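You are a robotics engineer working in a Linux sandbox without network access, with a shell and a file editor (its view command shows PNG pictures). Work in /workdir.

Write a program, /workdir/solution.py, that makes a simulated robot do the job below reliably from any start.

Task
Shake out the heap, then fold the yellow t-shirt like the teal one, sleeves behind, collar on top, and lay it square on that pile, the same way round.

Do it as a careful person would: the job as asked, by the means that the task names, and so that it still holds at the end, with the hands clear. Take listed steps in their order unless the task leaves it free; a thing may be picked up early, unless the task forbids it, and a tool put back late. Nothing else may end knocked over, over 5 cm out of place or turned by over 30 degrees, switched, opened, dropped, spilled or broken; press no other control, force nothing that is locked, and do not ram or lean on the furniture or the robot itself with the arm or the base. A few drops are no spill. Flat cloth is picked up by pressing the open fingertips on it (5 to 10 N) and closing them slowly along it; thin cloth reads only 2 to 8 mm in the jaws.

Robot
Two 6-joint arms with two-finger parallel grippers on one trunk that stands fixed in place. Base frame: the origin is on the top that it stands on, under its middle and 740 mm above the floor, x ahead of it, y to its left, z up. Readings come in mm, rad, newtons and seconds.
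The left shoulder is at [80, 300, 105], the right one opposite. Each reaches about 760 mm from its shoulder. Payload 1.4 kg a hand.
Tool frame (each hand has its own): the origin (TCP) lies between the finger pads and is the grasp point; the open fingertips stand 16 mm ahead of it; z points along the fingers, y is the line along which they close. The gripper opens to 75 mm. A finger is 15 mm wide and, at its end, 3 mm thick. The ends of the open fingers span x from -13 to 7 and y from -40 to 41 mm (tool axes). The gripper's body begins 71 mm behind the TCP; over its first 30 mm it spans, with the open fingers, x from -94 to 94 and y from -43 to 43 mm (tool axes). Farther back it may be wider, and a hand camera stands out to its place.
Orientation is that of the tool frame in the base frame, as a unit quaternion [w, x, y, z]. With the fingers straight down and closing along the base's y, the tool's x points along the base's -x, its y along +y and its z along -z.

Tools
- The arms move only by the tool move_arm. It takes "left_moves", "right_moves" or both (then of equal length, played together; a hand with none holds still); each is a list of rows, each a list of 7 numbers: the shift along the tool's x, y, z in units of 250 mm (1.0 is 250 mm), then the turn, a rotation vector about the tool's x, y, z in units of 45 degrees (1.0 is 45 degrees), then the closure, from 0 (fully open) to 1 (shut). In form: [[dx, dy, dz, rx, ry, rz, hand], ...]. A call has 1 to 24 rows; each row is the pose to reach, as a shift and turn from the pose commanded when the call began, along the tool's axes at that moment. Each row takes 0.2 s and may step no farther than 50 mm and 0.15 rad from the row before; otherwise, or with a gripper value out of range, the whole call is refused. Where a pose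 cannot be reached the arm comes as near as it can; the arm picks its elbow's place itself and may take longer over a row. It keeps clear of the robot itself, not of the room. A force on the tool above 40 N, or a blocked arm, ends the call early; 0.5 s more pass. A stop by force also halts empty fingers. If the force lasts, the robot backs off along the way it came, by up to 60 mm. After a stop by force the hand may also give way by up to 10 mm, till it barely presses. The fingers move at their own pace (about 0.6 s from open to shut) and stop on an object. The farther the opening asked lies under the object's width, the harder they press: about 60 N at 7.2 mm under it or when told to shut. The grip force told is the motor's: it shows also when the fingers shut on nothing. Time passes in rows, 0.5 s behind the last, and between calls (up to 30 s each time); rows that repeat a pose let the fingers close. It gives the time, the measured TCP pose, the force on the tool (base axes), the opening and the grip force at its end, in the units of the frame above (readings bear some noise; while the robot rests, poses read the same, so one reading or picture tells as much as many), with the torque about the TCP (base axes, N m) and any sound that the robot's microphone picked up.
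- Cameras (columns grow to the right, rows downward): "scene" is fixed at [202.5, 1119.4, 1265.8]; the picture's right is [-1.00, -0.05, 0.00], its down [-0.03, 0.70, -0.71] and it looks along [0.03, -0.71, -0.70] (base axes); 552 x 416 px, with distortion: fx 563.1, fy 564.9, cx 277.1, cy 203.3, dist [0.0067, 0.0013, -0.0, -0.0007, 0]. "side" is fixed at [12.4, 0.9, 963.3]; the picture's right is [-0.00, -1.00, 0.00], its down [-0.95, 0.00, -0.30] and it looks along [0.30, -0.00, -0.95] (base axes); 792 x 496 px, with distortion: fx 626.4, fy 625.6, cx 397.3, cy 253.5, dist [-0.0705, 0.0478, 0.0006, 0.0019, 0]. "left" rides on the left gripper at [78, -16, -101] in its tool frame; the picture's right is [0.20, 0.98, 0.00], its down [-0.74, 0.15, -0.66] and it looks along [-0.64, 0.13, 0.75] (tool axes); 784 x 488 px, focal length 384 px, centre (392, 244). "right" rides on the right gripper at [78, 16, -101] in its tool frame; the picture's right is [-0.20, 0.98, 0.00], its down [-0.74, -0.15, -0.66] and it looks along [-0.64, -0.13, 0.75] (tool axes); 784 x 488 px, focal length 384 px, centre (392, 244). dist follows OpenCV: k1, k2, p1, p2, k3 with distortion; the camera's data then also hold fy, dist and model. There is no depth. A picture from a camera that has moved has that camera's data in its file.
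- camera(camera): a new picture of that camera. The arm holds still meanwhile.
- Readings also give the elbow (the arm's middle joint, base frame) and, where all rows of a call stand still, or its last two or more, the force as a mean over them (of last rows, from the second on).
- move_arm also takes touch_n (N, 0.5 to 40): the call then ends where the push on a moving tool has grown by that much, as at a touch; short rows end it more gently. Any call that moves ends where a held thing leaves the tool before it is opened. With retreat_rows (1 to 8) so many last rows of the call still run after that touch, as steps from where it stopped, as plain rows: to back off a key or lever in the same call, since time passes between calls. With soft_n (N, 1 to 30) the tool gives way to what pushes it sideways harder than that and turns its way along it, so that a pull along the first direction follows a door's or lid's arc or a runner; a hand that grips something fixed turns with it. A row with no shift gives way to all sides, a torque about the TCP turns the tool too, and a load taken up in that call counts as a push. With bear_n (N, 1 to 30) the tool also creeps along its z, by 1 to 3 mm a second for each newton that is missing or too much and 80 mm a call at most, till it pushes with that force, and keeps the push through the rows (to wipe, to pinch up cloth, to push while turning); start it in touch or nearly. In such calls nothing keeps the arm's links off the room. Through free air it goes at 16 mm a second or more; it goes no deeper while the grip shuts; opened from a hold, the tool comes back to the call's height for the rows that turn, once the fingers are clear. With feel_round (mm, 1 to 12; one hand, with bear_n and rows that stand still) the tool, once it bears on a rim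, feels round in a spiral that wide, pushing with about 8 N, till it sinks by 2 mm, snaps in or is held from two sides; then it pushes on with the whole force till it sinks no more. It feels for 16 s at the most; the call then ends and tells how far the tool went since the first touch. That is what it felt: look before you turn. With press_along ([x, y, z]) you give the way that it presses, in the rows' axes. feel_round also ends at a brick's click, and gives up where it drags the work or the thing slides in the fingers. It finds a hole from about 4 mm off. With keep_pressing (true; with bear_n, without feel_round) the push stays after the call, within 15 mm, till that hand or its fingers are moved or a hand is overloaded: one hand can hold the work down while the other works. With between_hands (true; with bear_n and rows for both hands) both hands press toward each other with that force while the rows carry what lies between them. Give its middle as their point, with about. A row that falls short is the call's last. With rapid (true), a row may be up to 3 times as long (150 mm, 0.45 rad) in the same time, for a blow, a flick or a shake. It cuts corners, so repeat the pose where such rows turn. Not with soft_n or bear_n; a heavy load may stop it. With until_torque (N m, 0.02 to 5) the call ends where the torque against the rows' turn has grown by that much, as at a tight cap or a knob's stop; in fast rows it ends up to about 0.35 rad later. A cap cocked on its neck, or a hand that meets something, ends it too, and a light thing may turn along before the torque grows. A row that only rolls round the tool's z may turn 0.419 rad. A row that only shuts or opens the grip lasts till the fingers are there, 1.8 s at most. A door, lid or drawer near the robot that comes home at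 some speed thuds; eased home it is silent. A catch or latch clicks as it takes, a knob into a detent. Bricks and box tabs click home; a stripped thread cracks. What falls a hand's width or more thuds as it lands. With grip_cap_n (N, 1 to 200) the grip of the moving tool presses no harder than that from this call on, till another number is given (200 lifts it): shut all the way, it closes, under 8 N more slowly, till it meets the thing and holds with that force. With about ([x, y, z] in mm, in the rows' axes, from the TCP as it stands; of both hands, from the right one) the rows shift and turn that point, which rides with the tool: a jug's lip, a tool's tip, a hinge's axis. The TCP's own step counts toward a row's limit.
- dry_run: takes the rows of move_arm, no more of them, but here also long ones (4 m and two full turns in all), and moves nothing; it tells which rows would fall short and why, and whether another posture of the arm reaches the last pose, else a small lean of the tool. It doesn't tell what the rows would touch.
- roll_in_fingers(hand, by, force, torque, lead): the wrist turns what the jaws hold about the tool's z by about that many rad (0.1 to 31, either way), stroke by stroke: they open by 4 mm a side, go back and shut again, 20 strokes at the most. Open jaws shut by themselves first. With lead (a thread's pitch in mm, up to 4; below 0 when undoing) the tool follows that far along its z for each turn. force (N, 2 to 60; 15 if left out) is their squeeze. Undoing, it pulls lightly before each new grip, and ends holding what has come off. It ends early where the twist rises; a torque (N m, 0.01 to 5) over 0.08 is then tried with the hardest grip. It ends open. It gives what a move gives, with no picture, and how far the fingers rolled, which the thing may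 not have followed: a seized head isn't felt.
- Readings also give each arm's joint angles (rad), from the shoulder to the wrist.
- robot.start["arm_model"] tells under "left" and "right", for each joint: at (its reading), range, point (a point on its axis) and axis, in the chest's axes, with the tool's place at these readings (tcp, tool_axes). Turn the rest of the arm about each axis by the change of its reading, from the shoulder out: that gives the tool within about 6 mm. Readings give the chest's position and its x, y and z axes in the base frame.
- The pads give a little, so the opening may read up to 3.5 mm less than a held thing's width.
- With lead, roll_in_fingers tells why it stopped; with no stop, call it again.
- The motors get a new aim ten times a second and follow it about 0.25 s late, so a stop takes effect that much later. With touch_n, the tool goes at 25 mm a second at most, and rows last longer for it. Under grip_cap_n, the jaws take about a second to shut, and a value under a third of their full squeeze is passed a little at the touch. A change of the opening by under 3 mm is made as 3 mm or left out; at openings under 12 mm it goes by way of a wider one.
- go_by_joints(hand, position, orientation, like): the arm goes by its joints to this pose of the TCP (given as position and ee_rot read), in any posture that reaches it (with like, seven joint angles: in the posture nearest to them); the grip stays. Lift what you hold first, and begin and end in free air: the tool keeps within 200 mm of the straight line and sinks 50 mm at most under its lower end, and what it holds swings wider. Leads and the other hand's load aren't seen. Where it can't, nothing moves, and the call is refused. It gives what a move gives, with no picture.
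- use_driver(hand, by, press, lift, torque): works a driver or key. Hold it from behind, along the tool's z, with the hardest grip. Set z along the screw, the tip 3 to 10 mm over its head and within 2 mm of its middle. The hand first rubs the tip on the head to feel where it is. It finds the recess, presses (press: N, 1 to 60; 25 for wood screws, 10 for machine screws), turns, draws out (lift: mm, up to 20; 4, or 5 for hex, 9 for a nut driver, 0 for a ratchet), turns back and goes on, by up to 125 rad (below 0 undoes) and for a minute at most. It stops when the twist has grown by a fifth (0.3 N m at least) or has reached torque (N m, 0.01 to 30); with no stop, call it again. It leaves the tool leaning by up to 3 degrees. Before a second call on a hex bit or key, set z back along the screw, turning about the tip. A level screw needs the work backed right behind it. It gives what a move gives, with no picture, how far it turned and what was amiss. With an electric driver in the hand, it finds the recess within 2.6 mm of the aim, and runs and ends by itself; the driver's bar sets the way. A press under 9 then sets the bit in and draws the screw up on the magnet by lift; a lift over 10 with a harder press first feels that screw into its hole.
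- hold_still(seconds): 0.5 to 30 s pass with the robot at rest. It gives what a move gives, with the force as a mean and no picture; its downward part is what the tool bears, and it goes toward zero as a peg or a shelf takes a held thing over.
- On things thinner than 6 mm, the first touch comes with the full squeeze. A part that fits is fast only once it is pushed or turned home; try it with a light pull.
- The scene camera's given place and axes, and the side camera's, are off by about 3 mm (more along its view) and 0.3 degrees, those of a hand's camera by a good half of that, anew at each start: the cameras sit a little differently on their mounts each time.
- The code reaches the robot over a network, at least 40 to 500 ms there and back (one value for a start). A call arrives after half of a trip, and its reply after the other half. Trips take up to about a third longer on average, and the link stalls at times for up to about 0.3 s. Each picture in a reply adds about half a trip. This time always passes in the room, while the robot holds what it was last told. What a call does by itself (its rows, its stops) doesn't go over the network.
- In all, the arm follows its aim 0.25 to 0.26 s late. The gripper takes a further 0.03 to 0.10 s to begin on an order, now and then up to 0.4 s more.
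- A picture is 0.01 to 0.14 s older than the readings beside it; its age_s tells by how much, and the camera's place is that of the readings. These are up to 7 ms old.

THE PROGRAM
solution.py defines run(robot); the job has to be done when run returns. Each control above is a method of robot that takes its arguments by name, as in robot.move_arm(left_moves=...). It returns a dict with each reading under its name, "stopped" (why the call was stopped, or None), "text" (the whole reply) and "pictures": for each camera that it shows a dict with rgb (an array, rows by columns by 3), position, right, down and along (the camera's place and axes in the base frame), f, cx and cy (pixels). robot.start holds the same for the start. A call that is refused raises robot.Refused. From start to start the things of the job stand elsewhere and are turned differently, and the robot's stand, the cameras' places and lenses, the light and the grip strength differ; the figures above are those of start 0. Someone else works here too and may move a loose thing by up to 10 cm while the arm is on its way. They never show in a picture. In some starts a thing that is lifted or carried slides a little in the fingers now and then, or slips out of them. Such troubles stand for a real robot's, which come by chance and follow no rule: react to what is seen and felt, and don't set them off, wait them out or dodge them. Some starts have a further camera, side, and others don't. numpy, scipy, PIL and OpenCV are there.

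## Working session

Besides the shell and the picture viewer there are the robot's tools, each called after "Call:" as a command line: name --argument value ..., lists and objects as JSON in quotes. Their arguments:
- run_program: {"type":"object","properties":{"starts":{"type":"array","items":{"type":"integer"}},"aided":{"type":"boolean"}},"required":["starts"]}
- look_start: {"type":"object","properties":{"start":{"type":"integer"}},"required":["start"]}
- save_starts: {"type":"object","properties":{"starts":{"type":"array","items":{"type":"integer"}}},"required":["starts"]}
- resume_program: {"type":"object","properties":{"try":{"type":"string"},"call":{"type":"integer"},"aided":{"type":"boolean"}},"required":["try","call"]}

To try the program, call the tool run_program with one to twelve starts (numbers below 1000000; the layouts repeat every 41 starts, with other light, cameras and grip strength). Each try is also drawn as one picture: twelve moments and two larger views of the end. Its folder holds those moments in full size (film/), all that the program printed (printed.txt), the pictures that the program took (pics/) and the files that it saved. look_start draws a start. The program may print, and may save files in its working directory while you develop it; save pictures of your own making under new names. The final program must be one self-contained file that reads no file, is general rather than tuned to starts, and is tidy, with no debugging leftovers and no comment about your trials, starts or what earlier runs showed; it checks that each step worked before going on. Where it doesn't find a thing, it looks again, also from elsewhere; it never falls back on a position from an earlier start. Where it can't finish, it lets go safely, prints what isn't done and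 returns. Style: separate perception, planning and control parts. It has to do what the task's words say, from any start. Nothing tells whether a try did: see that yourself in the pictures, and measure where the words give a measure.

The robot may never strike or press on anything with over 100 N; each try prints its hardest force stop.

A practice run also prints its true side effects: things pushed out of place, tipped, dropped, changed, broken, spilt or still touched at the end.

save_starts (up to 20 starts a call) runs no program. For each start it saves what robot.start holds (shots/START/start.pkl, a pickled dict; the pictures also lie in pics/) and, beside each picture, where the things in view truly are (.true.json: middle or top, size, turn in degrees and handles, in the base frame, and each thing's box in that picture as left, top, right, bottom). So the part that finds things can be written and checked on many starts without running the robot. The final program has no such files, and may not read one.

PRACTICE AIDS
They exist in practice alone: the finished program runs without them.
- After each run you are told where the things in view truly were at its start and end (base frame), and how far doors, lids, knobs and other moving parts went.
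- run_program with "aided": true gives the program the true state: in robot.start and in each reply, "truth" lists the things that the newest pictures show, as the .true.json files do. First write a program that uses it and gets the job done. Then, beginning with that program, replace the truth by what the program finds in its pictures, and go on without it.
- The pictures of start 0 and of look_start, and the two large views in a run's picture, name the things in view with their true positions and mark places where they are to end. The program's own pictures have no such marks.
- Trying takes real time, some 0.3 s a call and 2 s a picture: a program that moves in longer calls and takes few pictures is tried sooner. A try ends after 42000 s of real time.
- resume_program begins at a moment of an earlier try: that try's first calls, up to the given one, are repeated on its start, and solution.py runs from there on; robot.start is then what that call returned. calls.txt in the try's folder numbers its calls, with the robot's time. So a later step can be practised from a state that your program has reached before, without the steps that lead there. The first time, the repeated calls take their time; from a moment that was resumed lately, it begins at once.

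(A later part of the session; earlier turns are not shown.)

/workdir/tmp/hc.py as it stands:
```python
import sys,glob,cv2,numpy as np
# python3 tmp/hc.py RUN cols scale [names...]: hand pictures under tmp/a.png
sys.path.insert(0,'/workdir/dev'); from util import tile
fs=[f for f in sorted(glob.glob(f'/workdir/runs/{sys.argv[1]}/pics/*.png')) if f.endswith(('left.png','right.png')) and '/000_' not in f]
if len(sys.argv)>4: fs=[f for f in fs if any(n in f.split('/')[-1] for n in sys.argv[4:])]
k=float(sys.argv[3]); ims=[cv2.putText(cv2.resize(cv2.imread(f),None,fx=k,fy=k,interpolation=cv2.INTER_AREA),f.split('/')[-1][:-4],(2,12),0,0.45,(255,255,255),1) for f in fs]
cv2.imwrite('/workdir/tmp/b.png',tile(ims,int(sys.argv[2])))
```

```bash
cd /workdir; cat src/30_plans.py
```

```text
# ----------------------------------------------------------------------------------------------
# Planning: what the hands do with the cloth
# ----------------------------------------------------------------------------------------------

@dataclass
class Plan:
    """Pinch with jaws that open by `bite`, follow the path, and draw off by the shifts in `away`.

    While the jaws close, the hands move into the cloth by `draw`; half the bite keeps the inner finger still.
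    """

    name: str
    grasps: dict
    path: list
    away: dict
    bite: float = 44.0
    draw: float = 0.0
    least_gap: float = 1.0
    hover: float = 120.0
    approach: list = field(default_factory=list)
    retreat: list = field(default_factory=list)


@dataclass
class Hold:
    """How the hands hold the folded shirt: how far from its fold, and how far each from its middle."""

    length: float
    across: dict

    @property
    def clear_height(self):
        return PILE_HEIGHT + TIP_AHEAD + self.length + 36.0


def arc(start, end, part, end_height, rise):
    """A point on the bow along which an edge is folded over."""
    angle, way = np.pi * part, np.subtract(end, start)
    height = 26.0 + part * (end_height - 26.0) + rise * np.linalg.norm(way) / 2 * np.sin(angle)
    return at_height(start + way * (1 - np.cos(angle)) / 2, height)


class Spreading:
    """Plans that take the shirt from any state toward lying flat, face down, its collar away from the robot."""

    HEM_PLACE = np.array([135.0, 0.0])

    def __init__(self, arms):
        self.arms = arms

    def drag(self, cloth, corner):
        """Lift the shirt by one corner so that it drops open, and draw it out toward the left."""
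        inward = cloth.inward(corner)
        point = corner + 15.0 * inward
        hand = "right" if point[1] < 40 else "left"
        start, end = {"right": ((450.0, -340.0), (320.0, 120.0)), "left": ((330.0, -250.0), (320.0, 120.0))}[hand]
        arm, turn = self.arms[hand], wrap(-2 * heading(left_of(inward))) / 2
        grasp = arm.grasp(point, inward, [(end, turn)])
        if grasp is None:
            return None

        def at(place, height, part):
            place = at_height(place, height)
            return Waypoint({hand: arm.stance(place, grasp.yaw + part * (grasp.ideal_yaw + turn - grasp.yaw))})

        along = np.subtract(end, start)
        path = [at((point + start) / 2, 250, 0), at(start, 490, 0.2), at(start + 0.12 * along, 380, 0.3),
                at(start + 0.7 * along, 90, 0.8), at(end, 28, 1)]
        return Plan("drag", {hand: grasp}, path, {hand: 28.0 * unit(along)}, bite=38.0)

    def by_ends(self, cloth, ends):
        """Shake the shirt by two ends, such as the sleeves."""
        left, right = sorted(ends, key=lambda point: -point[1])
        width = min(np.linalg.norm(left - right) - 38.0, 435.0)
        inward = {"left": cloth.inward(left), "right": cloth.inward(right)}
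        return self._hang("ends", {"left": left, "right": right}, inward, width, 350.0, (192.0, -38.0), shake=True)

    def by_hem(self, cloth, placing):
        """Hang the shirt by the corners of its hem."""
        corners, inward = {}, {}
        for hand, side in zip(HANDS, sorted((1, -1), key=lambda side: -side * placing.across[1])):
            inward[hand] = unit(placing.up - side * placing.across)
            corners[hand] = cloth.outermost(placing.at(Cut.HEM_CORNER, side), -inward[hand], 30.0)
        return self._hang("hem", corners, inward, 296.0, Cut.LENGTH, self.HEM_PLACE + [24.0, 0.0], shake=False)

    def _hang(self, name, corners, inward, width, length, end, shake):
        """Lift the shirt taut between the hands, take it out over the table's edge and draw it back to `end`."""
        points = {hand: corners[hand] + 14.0 * inward[hand] for hand in HANDS}
        between = points["left"] - points["right"]
        if unit(between)[1] < 0.4:
            return None
        turns_over = (inward["left"] + inward["right"]) @ left_of(between) > 0
        grasps, yaws = {}, {}
        for hand, side in SIDE.items():
            slant = wrap(2 * (heading(inward[hand]) + np.pi / 2 - heading(between))) / 2
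            line, y = heading(between) + slant, end[1] + side * width / 2
            turns = np.pi / 2 - line + np.array([0.0, -slant if turns_over else slant])
            later = [((450.0, y), turns[0]), ((end[0], y), turns[1])]
            grasps[hand] = self.arms[hand].grasp(points[hand], inward[hand], later)
            if grasps[hand] is None:
                return None
            yaws[hand] = grasps[hand].ideal_yaw + turns

        def at(x, z, part=0.0, apart=width, level=False, **pace):
            poses = {}
            for hand, side in SIDE.items():
                arm, place = self.arms[hand], np.array([x, end[1] + side * apart / 2, z])
                poses[hand] = arm.stance(place, np.dot((1 - part, part), yaws[hand]), least_lean=88.0 * level)
            return Waypoint(poses, **pace)

        top, first_x = length + 35.0, np.clip((points["left"][0] + points["right"][0]) / 2 - 80.0, 300.0, 400.0)
        path = [at(first_x, 260, apart=min(width, np.linalg.norm(between)) - 10), at(420, top, level=True)]
        if shake:
            path += [at(420 + x, top + z, level=True, rows=1, rapid=True)
                     for x, z in ((50, -60), (-50, 20), (50, -60), (-50, 20), (0, 0))]
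        beyond = TABLE_END + 45.0
        path += [at(beyond, top - 30), at(beyond, 170), at(480, 80, 0.3), at(300, 45, 0.7), at(end[0], 26, 1)]
        away = {hand: (0.0, side * 24.0) if shake else (-20.0, side * 16.0) for hand, side in SIDE.items()}
        return Plan(name, grasps, path, away, bite=42.0)


class Folding:
    """Plans that fold the flat shirt, which lies face down with its collar away, and put it on the pile."""

    FOLD_LINE = 91.0
    SLACK = {"near": 16.0, "far": 26.0}
    TILT, NEAR_YAW, END_YAW = 8.0, 64.0, -35.0
    HEM_SHORT, HALF_INSET = 56.0, 7.0
    CARRY_BITE, CARRY_TAB, CARRY_TILT = 56.0, 42.0, 8.0
    FETCH_PLACE, FETCH_HEADING = np.array([172.0, 45.0]), deg(-10)

    def __init__(self, arms):
        self.arms = arms

    def side(self, cloth, placing, side, fold_line=FOLD_LINE):
        """Fold one side in: its own arm takes it by the sleeve, the other one reaches over to the hem's corner."""
        far, near = HANDS[::side]
        bite, outward, up = 46.0, side * placing.across, heading(placing.up)
        inward = {near: direction(up + side * deg(self.NEAR_YAW - 90)), far: direction(up - side * deg(125))}
        corner = cloth.outermost(placing.at(Cut.HEM_CORNER, side), outward - placing.up, 30.0)
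        edges = {near: corner - 6.0 * outward, far: self._sleeve_edge(cloth, placing, side)}
        starts, ends = {}, {}
        for hand, role, u in ((near, "near", 25.0), (far, "far", 350.0)):
            starts[hand] = edges[hand] + (bite - 10.0) * inward[hand]
            flap = (starts[hand] - placing.at((u, 0.0))) @ outward - fold_line
            ends[hand] = starts[hand] - (2 * flap - self.SLACK[role]) * outward
        points = {h: starts[h] - bite / 2 * inward[h] for h in HANDS}
        grasp = self.arms[far].grasp(points[far], inward[far], [(ends[far], side * deg(65))], deg(self.TILT))
        if grasp is None:
            return None

        def near_pose(position, part):
            """The wrist leans back, away from the other arm."""
            yaw, toward = deg(np.dot((1 - part, part), ((self.NEAR_YAW, self.NEAR_YAW), (self.END_YAW, 80.0))))
            return Pose(position, tool_axes(up + side * yaw, deg(28), up + side * toward), SHUT)

        path = [Waypoint({near: near_pose(arc(starts[near], ends[near], part, 32.0, 0.8), part),
                          far: self.arms[far].stance(arc(starts[far], ends[far], part, 34.0, 0.8),
                                                     grasp.yaw + part * side * deg(65))})
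                for part in np.linspace(0.1, 1.0, 10)]
        grasps = {far: grasp, near: Grasp(near_pose(at_height(points[near], 0.0), 0.0), inward[near])}
        waiting = Pose(np.array([200.0, -side * 50.0, 130.0]), tool_axes(side * deg(45), deg(25)), grip_for(40.0))
        clear = self.arms[far].stance(at_height(starts[far] + 50.0 * outward, 130.0), up, grip_for(40.0))
        aside = [Waypoint({near: waiting, far: clear}, swing=True)]
        return Plan("side", grasps, path, {h: -28.0 * outward for h in HANDS}, bite, bite / 2, hover=70.0,
                    approach=aside, retreat=aside)

    @staticmethod
    def _sleeve_edge(cloth, placing, side):
        """A point of the top edge, as far out as the sleeve lies spread."""
        shoulder, cuff = placing.at(Cut.SHOULDER, side), placing.at(Cut.CUFF_TOP, side)
        along = unit(cuff - shoulder)
        inward = side * left_of(along)
        reach = next((d for d in (75.0, 60.0, 45.0, 30.0) if cloth.covers(shoulder + (d + 8) * along + 14 * inward)[0]), 0)
        return cloth.edge(shoulder + reach * along, inward)

    def _side_by_side(self, hand, position, up, grip=SHUT):
        """A pose for hands that work close together: the wrists lean apart, and back as far as the reach asks."""
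        axes = tool_axes(heading(up) - SIDE[hand] * deg(102), deg(28), heading(up) - SIDE[hand] * np.pi / 2)
        for lean in np.arange(0.0, 60.0, 5.0):
            pose = Pose(position, turned(axes, -deg(lean) * at_height(left_of(up), 0.0)), grip)
            if self.arms[hand].reaches(pose):
                break
        return pose

    def half(self, cloth, strip):
        """Fold the hem up to the shoulders, holding it taut by both ends."""
        bite, starts, ends, grasps = 46.0, {}, {}, {}
        for hand, side in SIDE.items():
            hem = cloth.edge(strip.at(-strip.length / 2, side * (strip.width / 2 - 22.0)), strip.up)
            rim = cloth.edge(hem + 22.0 * strip.up + side * 22.0 * strip.across, -side * strip.across)
            starts[hand] = rim + (bite - 34.0) * strip.up - side * self.HALF_INSET * strip.across
            pose = self._side_by_side(hand, at_height(starts[hand] - bite / 2 * strip.up, 0.0), strip.up)
            grasps[hand] = Grasp(pose, strip.up)
        span = (starts["left"] - starts["right"]) @ strip.across + 10.0
        for hand, side in SIDE.items():
            ends[hand] = strip.at(Cut.LENGTH - strip.length / 2 - self.HEM_SHORT, side * span / 2)

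        def at(hand, part):
            place = arc(starts[hand], ends[hand], part, 42.0, 0.7)
            place[:2] += strip.across * ((ends[hand] - place[:2]) @ strip.across) * min(4 * part, 1.0)
            return self._side_by_side(hand, place, strip.up)

        path = [Waypoint({h: at(h, part) for h in HANDS}) for part in np.linspace(0.0, 1.0, 15)[1:]]
        above = [Waypoint({h: self._side_by_side(h, at_height(strip.at(x, SIDE[h] * 120.0), 130.0), strip.up, 0.5)
                           for h in HANDS}, swing=True) for x in (-strip.length / 2 + 60.0, strip.length / 2 - 80.0)]
        return Plan("half", grasps, path, {h: 28.0 * strip.up for h in HANDS}, bite, bite / 2, hover=80.0,
                    approach=above[:1], retreat=above[1:])

    def fetch(self, packet):
        """Draw the folded shirt by its closed end to where the left hand can take its collar end."""
        arm, bite, tab = self.arms["left"], 46.0, 30.0
        start = packet.at(tab - packet.length / 2)
        grasp = arm.grasp(start - bite / 2 * packet.up, packet.up, tilt=deg(12))
        if grasp is None:
            return None
        end, up = self.FETCH_PLACE + tab * direction(self.FETCH_HEADING), direction(self.FETCH_HEADING)
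        yaw = grasp.ideal_yaw + wrap(self.FETCH_HEADING - heading(packet.up))
        path = [Waypoint({"left": arm.stance(at_height(place, height), yaw)}, step=30.0)
                for place, height in ((end + 80.0 * up, 32.0), (end, 26.0))]
        return Plan("fetch", {"left": grasp}, path, {"left": -30.0 * up}, bite, bite / 2, least_gap=2.0, hover=80.0)

    @staticmethod
    def _carrying(hand, position, up, tilt=0.0):
        """A pose at a shoulder of the folded shirt: the wrists lean apart, and tilt to lower the outer finger."""
        axes = tool_axes(heading(up) + np.pi / 2, deg(28), heading(up) - SIDE[hand] * np.pi / 2)
        return Pose(position, turned(axes, tilt * at_height(left_of(up), 0.0)), SHUT)

    def _held(self, hold, foot, up, along, height, **pace):
        """Both hands at the shirt's shoulders, `along` from the place of its fold and `height` up."""
        return Waypoint({hand: self._carrying(hand, at_height(foot + along * up + hold.across[hand] * left_of(up), height), up)
                         for hand in HANDS}, **pace)

    def lift(self, cloth, packet):
        """Take the folded shirt by both shoulders and lift it till it hangs clear of the pile's height."""
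        bite, foot, starts, grasps = self.CARRY_BITE, packet.at(-packet.length / 2), {}, {}
        for hand, side in SIDE.items():
            top = cloth.edge(packet.at(packet.length / 2 - 15.0, side * (packet.width / 2 - 20.0)), -packet.up)
            starts[hand] = top - self.CARRY_TAB * packet.up
            point = at_height(starts[hand] + bite / 2 * packet.up, 0.0)
            grasps[hand] = Grasp(self._carrying(hand, point, packet.up, deg(self.CARRY_TILT)), -packet.up)
        hold = Hold(np.mean([(start - foot) @ packet.up for start in starts.values()]),
                    {hand: (starts[hand] - foot) @ packet.across + side * 3.0 for hand, side in SIDE.items()})
        path = [self._held(hold, foot, packet.up, hold.length * np.cos(angle), 26.0 + hold.length * np.sin(angle), step=30.0)
                for angle in deg([15, 35, 55, 72])]
        path.append(self._held(hold, foot, packet.up, 70.0, hold.clear_height, step=30.0))
        above = Waypoint({hand: self._carrying(hand, at_height(packet.at(packet.length / 2, side * 120.0), 130.0), packet.up)
                          for hand, side in SIDE.items()}, swing=True)
        return hold, Plan("lift", grasps, path, {hand: 28.0 * packet.up for hand in HANDS}, bite, bite / 2,
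                          least_gap=2.0, hover=80.0, approach=[above])

    def lay(self, hold, packet, pile):
        """Waypoints that set the hanging fold on the pile's closed end and lay the shirt down, collar on top."""
        up, foot, tip, length = -pile.up, pile.at(-packet.length / 2), PILE_HEIGHT + TIP_AHEAD, hold.length
        start = packet.at(70.0 - packet.length / 2)
        way = [self._held(hold, (start + foot) / 2, unit(up + packet.up), 0.0, hold.clear_height, step=30.0)]
        for along, height, pace in ((0, hold.clear_height, {"step": 30.0}), (0, hold.clear_height, {"rows": 2}),
                                    (4, tip + length + 4, {"step": 14.0}),
                                    (0.25 * length, tip + 0.92 * length, {"step": 18.0}),
                                    (0.72 * length, tip + 0.52 * length, {"step": 22.0}),
                                    (length + 4.0, tip + 22, {"step": 16.0})):
            way.append(self._held(hold, foot, up, -along, height, **pace))
        return way
```

```bash
cd /workdir; cat src/50_job.py dev/hook.py dev/e18.py dev/e14.py dev/mk.sh dev/piles.py
```

```text
# ----------------------------------------------------------------------------------------------
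# The job
# ----------------------------------------------------------------------------------------------

class Job:
    """Looks, chooses the next plan, has it carried out and checks what came of it."""

    ATTEMPTS, SPREADING_STEPS = 3, 14

    def __init__(self, robot):
        self.body = Body(robot)
        self.hands = Hands(self.body)
        self.spreading, self.folding = Spreading(self.body.arms), Folding(self.body.arms)
        self.camera = "side" if "side" in robot.start["pictures"] else "scene"
        self.left_to_do = "the yellow t-shirt is not shaken out"

    def do(self):
        for _ in range(self.ATTEMPTS):
            packet = self.fold(*self.spread())
            if packet is not None and self.stack(packet):
                return
        raise GiveUp("the attempts are used up")

    def look(self, height=4.0):
        self.hands.park()
        cloth = Cloth([self.body.picture(self.camera)], is_yellow, height)
        if not cloth.found:
            raise GiveUp("the yellow t-shirt is nowhere in view")
        return cloth

    def look_at_pile(self, colour, height):
        self.hands.uncover_pile()
        return Cloth([self.body.picture(self.camera)], colour, height)

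    def take(self, plan, cloth):
        """Pinch as planned, unless the cloth has been moved meanwhile."""
        if not self.hands.hover(plan) or cloth.has_moved(self.body.picture(self.camera)):
            return False
        if self.hands.pinch(plan):
            return True
        self.hands.rise(plan.grasps)
        return False

    def perform(self, plan, cloth):
        if plan is None:
            return False
        done = self.take(plan, cloth)
        if done:
            done = self.hands.follow(plan, plan.path)
            self.hands.let_go(plan.away)
        self.body.move(plan.retreat)
        return done

    def spread(self):
        """Shake the shirt out till it lies ready for folding; gives the cloth and where its pattern lies."""
        history = []
        for _ in range(self.SPREADING_STEPS):
            cloth = self.look()
            placing = cloth.matcher.fit(Cut.BODY)
            if self.lies_ready(cloth, placing):
                return cloth, placing
            plan = next((plan for plan in self.spreading_plans(cloth, placing, history) if plan is not None), None)
            if plan is None:
                raise GiveUp("the shirt lies out of reach")
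            self.perform(plan, cloth)
            history.append(plan.name)
        raise GiveUp("the shirt doesn't come to lie flat")

    @staticmethod
    def lies_ready(cloth, placing):
        offset = placing.origin - Spreading.HEM_PLACE
        return (placing.score > 0.8 and not cloth.shows_print() and abs(heading(placing.up)) < deg(10)
                and -20 < offset[0] < 25 and abs(offset[1]) < 28)

    def spreading_plans(self, cloth, body, history):
        """The plans that may bring the shirt on, the most promising first."""
        hem, top = cloth.matcher.fit(Cut.HEM), cloth.matcher.fit(Cut.TOP)
        known = body if body.score > 0.8 else top if top.score > 0.72 else None
        sleeves = []
        if known is not None:
            for side in (-1, 1) if cloth.shows_print() else (1, -1):
                outward = unit(known.at(Cut.CUFF_TOP, side) - known.at((380.0, 0.0)))
                sleeves.append(cloth.outermost(known.at((320.0, 235.0), side), outward))
            if sleeves[0][1] < sleeves[1][1] - 100:
                yield self.spreading.drag(cloth, sleeves[0])
        if hem.score > 0.85 and cloth.shows_hem(hem) and history[-3:].count("hem") < 3:
            yield self.spreading.by_hem(cloth, hem)
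        if history[-3:].count("ends") < 3:
            ends = sleeves or cloth.ends()
            if np.linalg.norm(ends[0] - ends[1]) > 370:
                yield self.spreading.by_ends(cloth, ends)
        corners = cloth.corners()
        for corner in np.roll(corners, -(history[-1:] == ["drag"]), axis=0):
            yield self.spreading.drag(cloth, corner)

    def fold(self, cloth, placing):
        """Fold both sides in and the hem up; gives the folded shirt's box, or None if it isn't neat."""
        self.left_to_do = "the yellow t-shirt is not folded"
        for side in (1, -1):
            if not self.perform(self.folding.side(cloth, placing, side), cloth):
                return None
            cloth = self.look()
            placing = cloth.matcher.refine(placing, Cut.BODY.where(lambda u, v: (v < 70) & (side * v < 70)))
        if not self.perform(self.folding.half(cloth, cloth.box(placing.up)), cloth):
            return None
        cloth = self.look(12.0)
        if not self.perform(self.folding.fetch(cloth.box(placing.up)), cloth):
            return None
        return direction(self.folding.FETCH_HEADING)

    def stack(self, up):
        self.left_to_do = "the yellow t-shirt is folded but not on the pile"
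        cloth = self.look(12.0)
        packet = cloth.box(up)
        pile = self.look_at_pile(is_teal, PILE_HEIGHT - 6.0).folded_box()
        if pile is None:
            raise GiveUp("the pile is nowhere in view")
        self.hands.park()
        hold, plan = self.folding.lift(cloth, packet)
        if not self.take(plan, cloth):
            return False
        done = self.hands.follow(plan, plan.path) and self.hands.follow(plan, self.folding.lay(hold, packet, pile))
        self.hands.let_go({hand: 36.0 * pile.up for hand in HANDS})
        laid = self.look_at_pile(is_yellow, PILE_HEIGHT + 12.0).box(pile.up)
        return done and np.abs(laid.offsets(pile)).max() < 22


def run(robot):
    job = Job(robot)
    try:
        job.do()
        print("The yellow t-shirt lies folded on the pile.")
    except (GiveUp, robot.Refused) as reason:
        print(f"Not done: {job.left_to_do} ({reason}).")

import os, time, json, pickle, sys, traceback
_LOG=open('log.txt','a')
def log(*a):
    print(*[np.round(x,1).tolist() if isinstance(x,np.ndarray) else (round(x,2) if isinstance(x,float) else x) for x in a],file=_LOG,flush=True)
START=int(''.join(c for c in os.getcwd().split('start')[-1].split('_')[0] if c.isdigit()) or 0)
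class Spy:
    def __init__(s,r):
        s._r=r; s.start=r.start; s.Refused=r.Refused; s.n=0; s.truth=None; s.t0=time.time(); s._truth(r.start)
    def _truth(s,out):
        for t in out.get('truth') or []:
            if 'yellow' in t['name']: s.truth=t
    def __getattr__(s,name):
        f=getattr(s._r,name)
        def g(**kw):
            t=time.time()
            try: out=f(**kw)
            except Exception as e:
                log('REFUSED',name,str(e)[:300]); raise
            s.n+=1; s._truth(out)
            if name=='camera':
                T=s.truth or {}
                log(f"#{s.n} t={out.get('time')} cam {kw['camera']} open={T.get('lies_open')} top={T.get('top_z')} own={T.get('own_corners')} neck={T.get('neck')}".replace('.0,',',').replace('.0]',']'))
            elif name!='dry_run':
                hs=[h for h in HANDS if h+'_moves' in kw or kw.get('hand')==h]
                log(f"#{s.n} t={out['time']} real {time.time()-t:.0f} {name} n={len(kw.get(hs[0]+'_moves',[])) if hs else 0}",*[f"| {h[0]} {np.round(out[h+'_position']).astype(int).tolist()} gap {out[h+'_finger_gap']}/{out[h+'_finger_force']:.0f} F {np.round(out[h+'_ft_force']).astype(int).tolist()}" for h in hs],out['stopped'] or '',*[l for l in out['text'].split('\n') if (':' not in l[:60] and not l.startswith('stopped') or 'sound' in l or 'short' in l) and 'joints allow' not in l])
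            return out
        return g
def keep(name,rgb): cv2.imwrite(name+'.png',np.ascontiguousarray(rgb[...,::-1]))
D=np.radians
def _wrap(cls,name,after):
    f=getattr(cls,name)
    def g(self,*a,**k):
        out=f(self,*a,**k); after(self,out,*a); return out
    setattr(cls,name,g)
def _box(b): return None if b is None else f"mid {np.round(b.middle).tolist()} up {np.degrees(heading(b.up)):.0f} L {b.length:.0f} W {b.width:.0f} over {b.overhang:.0f}"
_names={id(Cut.BODY):'BODY',id(Cut.HEM):'HEM',id(Cut.TOP):'TOP',id(Cut.FOLDED):'FOLDED'}
_wrap(Matcher,'fit',lambda s,p,part,*a: log('fit',_names.get(id(part)),p.score,p.origin,round(np.degrees(heading(p.up)))))
_wrap(Cloth,'box',lambda s,b,*a: log('box',_box(b)))
_wrap(Cloth,'folded_box',lambda s,b,*a: log('pile',_box(b)))
_wrap(Cloth,'has_moved',lambda s,m,*a: m and log('MOVED'))
_wrap(Hands,'hover',lambda s,ok,p: log('PLAN',p.name,ok,{h:(np.round(g.pose.position[:2]).tolist(),round(np.degrees(yaw_of(g.pose.axes))),round(np.degrees(np.arccos(min(1,-g.pose.axes[2,2]))))) for h,g in p.grasps.items()}))
_wrap(Hands,'pinch',lambda s,ok,p,*a: log('pinch',ok,[s.body.gap(h) for h in p.grasps]))
_wrap(Hands,'follow',lambda s,ok,p,*a: log('follow',ok,[s.body.gap(h) for h in p.grasps]))
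_look=Job.look
def _logged_look(self,*a):
    c=_look(self,*a); log('LOOK'); return c
Job.look=_logged_look
_run=run
def run(robot):
    try: _run(Spy(robot))
    except Exception: log(traceback.format_exc()); raise
_init=Job.__init__
def _init2(self,robot):
    _init(self,robot)
    if robot.start['time']: self.camera='side'
Job.__init__=_init2
def _profile(c,p):
    U=(c.points-p.origin)@p.up; V=(c.points-p.origin)@p.across
    log('profile',p.origin,round(np.degrees(heading(p.up))),[(int(V[abs(U-u)<8].max()),int(V[abs(U-u)<8].min())) for u in (30,130,230,310,380) if (abs(U-u)<8).any()])
_refine=Matcher.refine
def _r(self,placing,part,stiffness=None):
    if stiffness is not None: return _refine(self,placing,part,stiffness)
    p=_refine(self,placing,part); _profile(self.rim,p); return p
Matcher.refine=_r
PICS=set()
_follow=Hands.follow
def _f(self,plan,path):
    if plan.name in PICS and path is plan.path:
        for h in plan.grasps: self.body.picture(h)
    ok=_follow(self,plan,path)
    if plan.name in PICS:
        self.body.picture('scene' if plan.name=='lift' else 'left')
    return ok
Hands.follow=_f
PICS.update(['lift'])
def _do(job):
    cloth=job.look(12.); 
    job.perform(job.folding.fetch(cloth.box(AHEAD)),cloth)
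    log('RES',job.stack(direction(job.folding.FETCH_HEADING))); log('LOOK')
Job.do=_do
_lap=Job.look_at_pile
def _l(self,*a):
    c=_lap(self,*a); log('LOOK'); return c
Job.look_at_pile=_l
Job.ATTEMPTS=1; Job.SPREADING_STEPS=1
Job.lies_ready=staticmethod(lambda c,p: True)
PICS.update(['half','lift'])
#!/bin/bash
cd /workdir; cat src/*.py dev/hook.py "$@" > solution.py; python3 -m py_compile solution.py; date
PILES=[(0, 245, 495, 4), (1, 330, 400, -24), (2, 244, 514, 5), (3, 259, 434, 6), (4, 299, 368, -8), (5, 216, 504, 3), (6, 324, 461, -2), (7, 287, 424, 22), (8, 300, 417, -22), (9, 284, 352, 29), (10, 326, 460, 27), (11, 283, 356, 18), (12, 285, 349, 19), (13, 322, 374, 31), (14, 189, 538, -14), (15, 267, 451, 12), (16, 340, 322, -20), (17, 213, 540, -20), (18, 220, 561, -11), (19, 216, 532, 22), (20, 245, 505, -20), (21, 287, 423, -19), (22, 337, 322, 27), (23, 244, 570, -20), (24, 284, 406, -25), (25, 260, 313, 7), (26, 335, 362, 11), (27, 333, 407, 26), (28, 349, 468, 15), (29, 224, 482, 13), (30, 324, 399, -17), (31, 351, 460, -1), (32, 277, 357, 6), (33, 205, 565, 3), (34, 230, 536, -17), (35, 215, 517, -13), (36, 297, 417, 22), (37, 203, 531, 14), (38, 344, 441, 19), (39, 287, 433, 10), (40, 229, 481, -8)]
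```

```bash
cd /workdir; ls runs | tail -20; ls runs/035_start25 runs/035_start25/pics; cat runs/035_start25/log.txt | cut -c1-260; cat tmp/sc.py tmp/r.sh tmp/zz.py
```

```text
023_start2
023_start23
023_start24
023_start25
023_start26
023_start35
023_start36
023_start8
024_start25
025_start25
026_start25
027_start25
028_start25
029_start25
030_start25
031_start25
032_start25
033_start25
034_start25
035_start25
runs/035_start25:
calls.txt
film
film.png
log.txt
pics
printed.txt
solution.py

runs/035_start25/pics:
105_side.json
105_side.png
109_side.json
109_side.png
116_side.json
116_side.png
119_side.json
119_side.png
125_side.json
125_side.png
127_left.json
127_left.png
128_right.json
128_right.png
131_scene.json
131_scene.png
134_scene.json
134_scene.png
138_side.json
138_side.png
#1 t=176.3 real 1 move_arm n=1 | l [188, 541, 229] gap 36.4/0 F [0, 2, 0] | r [190, -540, 230] gap 37.4/0 F [2, -2, 2] 
#2 t=177.1 real 1 go_by_joints n=0 | l [189, 540, 229] gap 36.4/0 F [0, 2, 2] 
#3 t=177.8 real 1 go_by_joints n=0 | r [190, -540, 230] gap 37.4/0 F [0, 0, 0] 
#4 t=None cam side open=0.28 top=51.0 own=[[546, -75, 3], [565, 49, -13], [493, 8, 20], [488, 4, 17]] neck=[547, -12, -19]
LOOK
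box mid [458.0, 6.0] up -9 L 203 W 197 over 3
#5 t=181.7 real 3 move_arm n=15 | l [423, 219, 123] gap 42.5/0 F [-4, 2, -2] 
#6 t=183.5 real 1 move_arm n=6 | l [365, 19, 81] gap 45.4/0 F [-2, 2, 0] 
PLAN fetch True {'left': ([365.0, 20.0], -99, 12)}
#7 t=None cam side open=0.28 top=51.0 own=[[546, -75, 3], [565, 49, -13], [493, 8, 20], [488, 4, 17]] neck=[547, -12, -19]
#8 t=186.8 real 51 move_arm n=13 | l [384, 18, 26] gap 3.2/56 F [-2, 3, -1] 
pinch True [3.2]
#9 t=188.8 real 45 move_arm n=7 | l [207, 37, 26] gap 3.2/56 F [1, -2, 1] 
follow True [3.2]
#10 t=190.8 real 36 move_arm n=7 | l [176, 46, 96] gap 31.7/0 F [-1, 1, -1] 
#11 t=194.2 real 3 move_arm n=14 | l [316, 388, 182] gap 31.7/0 F [0, -1, 1] | r [190, -540, 230] gap 37.4/0 F [0, 0, 2] 
#12 t=196.1 real 2 move_arm n=7 | l [189, 538, 226] gap 31.7/0 F [0, 0, -1] | r [190, -540, 230] gap 37.4/0 F [0, 0, 0] 
#13 t=None cam side open=0.29 top=42.0 own=[[370, -69, 6], [404, 58, 5], [324, 20, 21], [320, 14, 19]] neck=[391, -8, 2]
LOOK
box mid [295.0, 18.0] up -15 L 220 W 194 over 3
#14 t=200.5 real 4 move_arm n=18 | l [319, -16, 202] gap 31.7/0 F [-1, 1, -2] | r [190, -540, 230] gap 37.4/0 F [0, 0, -1] 
#15 t=201.7 real 1 move_arm n=3 | l [215, -107, 197] gap 31.7/0 F [-2, 5, -3] | r [190, -540, 230] gap 37.4/0 F [0, 1, 1] 
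#16 t=None cam side open=0.29 top=42.0 own=[[370, -69, 6], [404, 58, 5], [324, 20, 21], [320, 14, 19]] neck=[391, -8, 2]
LOOK
fit FOLDED 0.7 [585.0, 330.3] -178
pile mid [269.0, 321.0] up -178 L 229 W 189 over 0
#17 t=206.1 real 4 move_arm n=18 | l [282, 502, 226] gap 31.7/0 F [1, 1, 1] | r [190, -540, 230] gap 37.4/0 F [0, 0, 2] 
#18 t=207.3 real 2 move_arm n=3 | l [193, 543, 231] gap 31.7/0 F [1, 1, 1] | r [190, -540, 230] gap 37.4/0 F [0, 0, 0] 
#19 t=211.4 real 3 move_arm n=15 | l [442, 214, 146] gap 52.9/0 F [-2, -1, -2] | r [390, -221, 150] gap 52.6/0 F [0, 0, 0] 
#20 t=213.0 real 2 move_arm n=5 | l [395, 74, 86] gap 55.8/0 F [2, 0, 1] | r [357, -80, 87] gap 55.4/0 F [1, 0, 2] 
PLAN lift True {'left': ([393.0, 71.0], 77, 29), 'right': ([354.0, -78.0], 73, 29)}
#21 t=None cam side open=0.29 top=42.0 own=[[370, -69, 6], [404, 58, 5], [324, 20, 21], [320, 14, 19]] neck=[391, -8, 2]
#22 t=216.5 real 63 move_arm n=13 | l [369, 74, 29] gap 4.0/56 F [1, 0, 0] | r [328, -74, 23] gap 4.3/7 F [1, 0, -2] 
pinch True [4.0, 4.3]
#23 t=None cam left open=0.27 top=41.0 own=[[327, -59, 13], [364, 59, 13], [318, 20, 20], [313, 15, 19]] neck=[378, -5, 3]
#24 t=None cam right open=0.27 top=41.0 own=[[327, -59, 13], [364, 59, 13], [318, 20, 20], [313, 15, 19]] neck=[378, -5, 3]
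#25 t=219.5 real 65 move_arm n=11 | l [274, 106, 254] gap 4.0/56 F [-2, -1, -1] | r [234, -48, 254] gap 4.3/6 F [-1, -1, -2] 
follow True [4.0, 4.3]
#26 t=None cam scene open=0.15 top=271.0 own=[[226, -26, 246], [271, 90, 238], [297, 43, 131], [316, 56, 120]] neck=[288, 142, 138]
#27 t=225.1 real 97 move_arm n=24 | l [277, 400, 156] gap 4.0/56 F [1, 0, 2] | r [282, 240, 159] gap 2.9/56 F [-3, -6, -4] 
#28 t=227.0 real 39 move_arm n=7 | l [215, 399, 84] gap 4.0/56 F [0, 0, 0] | r [219, 241, 86] gap 2.9/56 F [1, -1, 0] 
follow True [4.0, 2.9]
#29 t=None cam scene open=0.31 top=99.0 own=[[211, 265, 72], [212, 383, 68], [320, 317, 83], [425, 281, 11]] neck=[294, 435, 33]
#30 t=229.5 real 41 move_arm n=9 | l [172, 399, 150] gap 33.1/0 F [0, 0, -1] | r [180, 238, 148] gap 32.0/0 F [1, 3, 1] 
#31 t=234.1 real 4 move_arm n=19 | l [344, 109, 184] gap 33.1/0 F [0, 1, 0] | r [411, -404, 205] gap 32.0/0 F [2, 0, 3] 
#32 t=236.5 real 2 move_arm n=9 | l [214, -106, 198] gap 33.1/0 F [-1, 2, -1] | r [195, -542, 233] gap 32.0/0 F [1, -2, 2] 
#33 t=None cam side open=0.37 top=94.0 own=[[209, 253, 52], [191, 381, 69], [321, 317, 82], [425, 281, 11]] neck=[299, 437, 31]
LOOK
box mid [306.0, 330.0] up -179 L 288 W 215 over 4
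RES False
LOOK
import sys; sys.path.insert(0,'/workdir/dev')
from view import *
# python3 tmp/sc.py RUNGLOB cols [size]: scene pictures cropped round the shirt, and the looks, in order
ims=[]; S=int(sys.argv[3]) if len(sys.argv)>3 else 300
for r in runs(sys.argv[1]):
    looks={o['f']:o for o in shots(r) if o['kind']=='LOOK'}
    for f in sorted(glob.glob(r+'/pics/*.png')):
        if f.endswith('_scene.png') and '/000_' not in f:
            im=cv2.imread(f)[...,::-1].astype(int); m=(im[...,0]>1.9*im[...,2])&(im[...,1]>1.6*im[...,2])&(im[...,1]>0.72*im[...,0])&(im[...,0]>70)
            m=cv2.morphologyEx(m.astype(np.uint8),cv2.MORPH_OPEN,np.ones((5,5))); y,x=[int(np.median(a)) for a in np.nonzero(m)] if m.any() else (200,270)
            y,x=np.clip(y,85,im.shape[0]-85),np.clip(x,85,im.shape[1]-85)
            ims.append(cv2.putText(cv2.resize(im[y-85:y+85,x-85:x+85].astype(np.uint8),(S,S),interpolation=cv2.INTER_CUBIC),f.split('/')[-1][:3],(2,12),0,0.45,(255,255,255),1))
        elif f in looks:
            o=looks[f]; x,y=np.mean([p[:2] for p in o['own'][2:]],0); z=np.mean([p[2] for p in o['own'][2:]])
            ims.append(cv2.resize(draw(o,0.9,xr=(x-190,x+190),yr=(y-190,y+190),z=z),(S,S),interpolation=cv2.INTER_AREA))
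save('/workdir/tmp/a.png',tile(ims,int(sys.argv[2])))
#!/bin/bash
# tmp/r.sh N [cols res box]: short log + looks (a.png) + hand pictures below them
cd /workdir; grep -hE "PLAN|pinch|follow|profile|box|reach|force|REFUSED|RES|Error|DROP|MOVED" runs/$1_*/log.txt | sed -e 's/^#.*\]  */ ! /' | cut -c1-170
python3 tmp/zz.py "$1*" ${2:-4} ${3:-1.5} "${4:-100,580,-260,260}" $5
python3 tmp/hc.py "$1*" 4 0.44 2>/dev/null && python3 - <<'P'
import cv2,numpy as np
a,b=cv2.imread('/workdir/tmp/a.png'),cv2.imread('/workdir/tmp/b.png'); w=max(a.shape[1],b.shape[1])
cv2.imwrite('/workdir/tmp/a.png',np.vstack([np.pad(x,((0,0),(0,w-x.shape[1]),(0,0))) for x in (a,b)]))
P
true
import sys; sys.path.insert(0,'/workdir/dev')
from view import *
# python3 tmp/zz.py RUNGLOB cols res x0,x1,y0,y1 [slice] [z]
cols,res=int(sys.argv[2]),float(sys.argv[3]); x0,x1,y0,y1=eval(sys.argv[4]); ims=[]; sl=eval('slice('+(sys.argv[5] if len(sys.argv)>5 else '0,99')+')')
for r in runs(sys.argv[1]):
  for o in [o for o in shots(r) if o['kind']=='LOOK'][sl]:
    im=draw(o,res,xr=(x0,x1),yr=(y0,y1),z=float(sys.argv[6]) if len(sys.argv)>6 else 10).astype(np.float32)
    g=cv2.GaussianBlur(im,(0,0),12/res); ims.append(np.clip(im+0.8*(im-g),0,255).astype(np.uint8))
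save('/workdir/tmp/a.png',tile(ims,cols))
```

View /workdir/start0/pics/000_side.png

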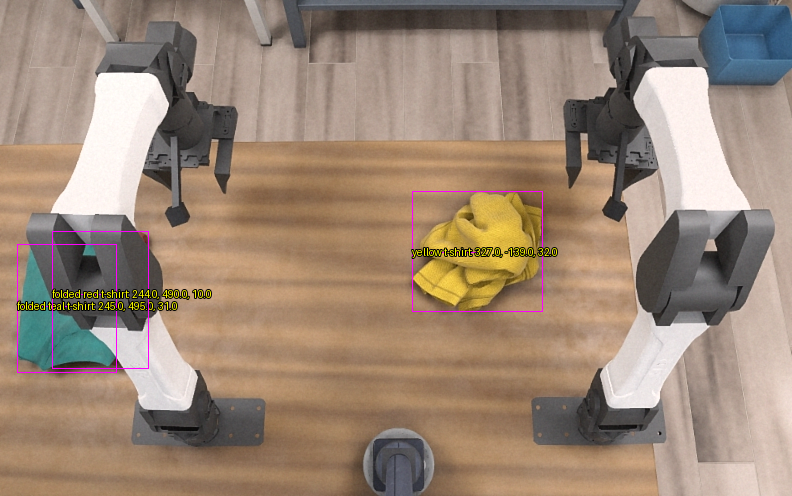

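```bash
cd /workdir; cat dev/view.py; grep -hE "PLAN|pinch|follow|cam side|box" runs/032_start25/log.txt | cut -c1-200; python3 - <<'P'
import cv2,numpy as np
r='/workdir/runs/035_start25/pics/'
a=[cv2.imread(r+f) for f in ('127_left.png','128_right.png')]
cv2.imwrite('/workdir/tmp/b.png',np.hstack(a))
P
python3 tmp/zz.py "035*" 2 0.5 "150,450,-130,170" 1,2
```

```text
"""python3 dev/view.py RUNGLOB COLS [slice] [res] [kind]: the parked looks of tries, labelled with the plan before each"""
import sys,re,os; sys.path.insert(0,'/workdir/dev')
from util import *
def shots(run):
    fs=[f for f in sorted(glob.glob(f'{run}/pics/*_side.png')) if not os.path.basename(f).startswith('000')]
    L=open(f'{run}/log.txt').read().split('\n'); out=[]; plan='start'
    for i,l in enumerate(L):
        if l.startswith('PLAN'): plan=l.split()[1]
        if l.startswith(('pinch False','follow False','MOVED')) or (l.startswith('PLAN') and l.split()[2]=='False'): plan+='!'+l[0]
        m=re.match(r'#(\d+) .*cam side open=(\S+) top=(\S+) own=(.*) neck=(.*)',l)
        if m: out.append(dict(n=int(m[1]),own=eval(m[4]),neck=eval(m[5]),plan=plan,kind=L[i+1].split(' ')[0] if L[i+1][:4] in('LOOK','PILE') else 'hover'))
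    for f,o in zip(fs[len(fs)-len(out):],out): o['f']=f; o['run']=run.split('start')[-1]
    return out
def draw(o,res,xr=(70,590),yr=(-400,290),z=5):
    im=ortho(loadpic(o['f']),z=z,xr=xr,yr=yr,res=res).copy()
    if o['own']:
        for p,c in zip(o['own']+[o['neck']],[(255,0,0)]*2+[(0,0,255)]*2+[(0,160,0)]): cv2.circle(im,(int((yr[1]-p[1])/res),int((xr[1]-p[0])/res)),3,c,1,cv2.LINE_AA)
    cv2.putText(im,f"{o['run']} #{o['n']} {o['plan']}",(2,11),0,0.42,(0,0,0),1,cv2.LINE_AA); return im
def runs(pat): return [r for p in pat.split(',') for r in sorted(glob.glob(f'/workdir/runs/{p}')) if os.path.exists(r+'/log.txt')]
if __name__=='__main__':
    n=int(sys.argv[2]); sl=eval('slice('+sys.argv[3]+')'); res=float(sys.argv[4]); ims=[]
    for run in runs(sys.argv[1]):
        S=[o for o in shots(run) if o['kind']=='LOOK']
        if len(sys.argv)>5:
            k=[i for i,o in enumerate(S) if o['plan'].startswith('side')]
            row=[draw(o,res,yr=(-250,250)) for o in (S[k[0]-1:] if k else [])[sl]]
        else: row=[draw(o,res) for o in S[sl]]
        ims+=row
        if len(sys.argv)<=6:
            while row and len(ims)%n: ims.append(np.zeros_like(row[0]))
    save('/workdir/tmp/a.png',tile(ims,n))
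#4 t=None cam side open=0.93 top=23.0 own=[[135, -136, 17], [157, 157, 13], [505, 171, 20], [484, -186, 17]] neck=[549, -7, -26]
PLAN side True {'left': ([509.0, 190.0], -38, 13), 'right': ([166.0, 149.0], 61, 28)}
#7 t=None cam side open=0.93 top=23.0 own=[[135, -136, 17], [157, 157, 13], [505, 171, 20], [484, -186, 17]] neck=[549, -7, -26]
pinch True [3.2, 1.8]
follow True [3.2, 1.8]
#13 t=None cam side open=0.76 top=37.0 own=[[130, -128, 16], [144, 77, 19], [491, 5, 16], [478, -179, 17]] neck=[548, 1, -21]
PLAN side True {'right': ([476.0, -195.0], 31, 8), 'left': ([146.0, -116.0], -68, 28)}
#16 t=None cam side open=0.76 top=37.0 own=[[130, -128, 16], [144, 77, 19], [491, 5, 16], [478, -179, 17]] neck=[548, 1, -21]
pinch True [3.2, 2.5]
follow True [3.2, 2.5]
#22 t=None cam side open=0.55 top=45.0 own=[[150, -49, 44], [144, 70, 17], [490, 10, 21], [485, 3, 20]] neck=[548, -9, -17]
box mid [345.0, 13.0] up -5 L 414 W 195 over 4
PLAN half True {'left': ([154.0, 115.0], -107, 28), 'right': ([145.0, -65.0], 97, 28)}
#25 t=None cam side open=0.55 top=45.0 own=[[150, -49, 44], [144, 70, 17], [490, 10, 21], [485, 3, 20]] neck=[548, -9, -17]
pinch True [4.0, 2.2]
follow True [4.0, 2.2]
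#35 t=None cam side open=0.28 top=51.0 own=[[546, -75, 3], [565, 49, -13], [493, 8, 20], [488, 4, 17]] neck=[547, -12, -19]
box mid [458.0, 6.0] up -9 L 203 W 197 over 3
PLAN fetch True {'left': ([365.0, 20.0], -99, 12)}
#38 t=None cam side open=0.28 top=51.0 own=[[546, -75, 3], [565, 49, -13], [493, 8, 20], [488, 4, 17]] neck=[547, -12, -19]
pinch True [3.2]
follow True [3.2]
#44 t=None cam side open=0.29 top=41.0 own=[[356, -75, 6], [405, 48, 5], [322, 20, 21], [317, 14, 19]] neck=[384, -17, 2]
box mid [292.0, 21.0] up -22 L 221 W 194 over 4
#47 t=None cam side open=0.29 top=41.0 own=[[356, -75, 6], [405, 48, 5], [322, 20, 21], [317, 14, 19]] neck=[384, -17, 2]
PLAN lift True {'left': ([366.0, -10.0], 68, 9)}
#50 t=None cam side open=0.29 top=41.0 own=[[356, -75, 6], [405, 48, 5], [322, 20, 21], [317, 14, 19]] neck=[384, -17, 2]
pinch True [3.6]
follow True [3.6]
follow True [3.6]
#61 t=None cam side open=0.26 top=105.0 own=[[206, 264, 56], [236, 335, 73], [272, 322, 56], [271, 319, 57]] neck=[219, 322, 57]
box mid [291.0, 326.0] up -168 L 205 W 184 over 12
```

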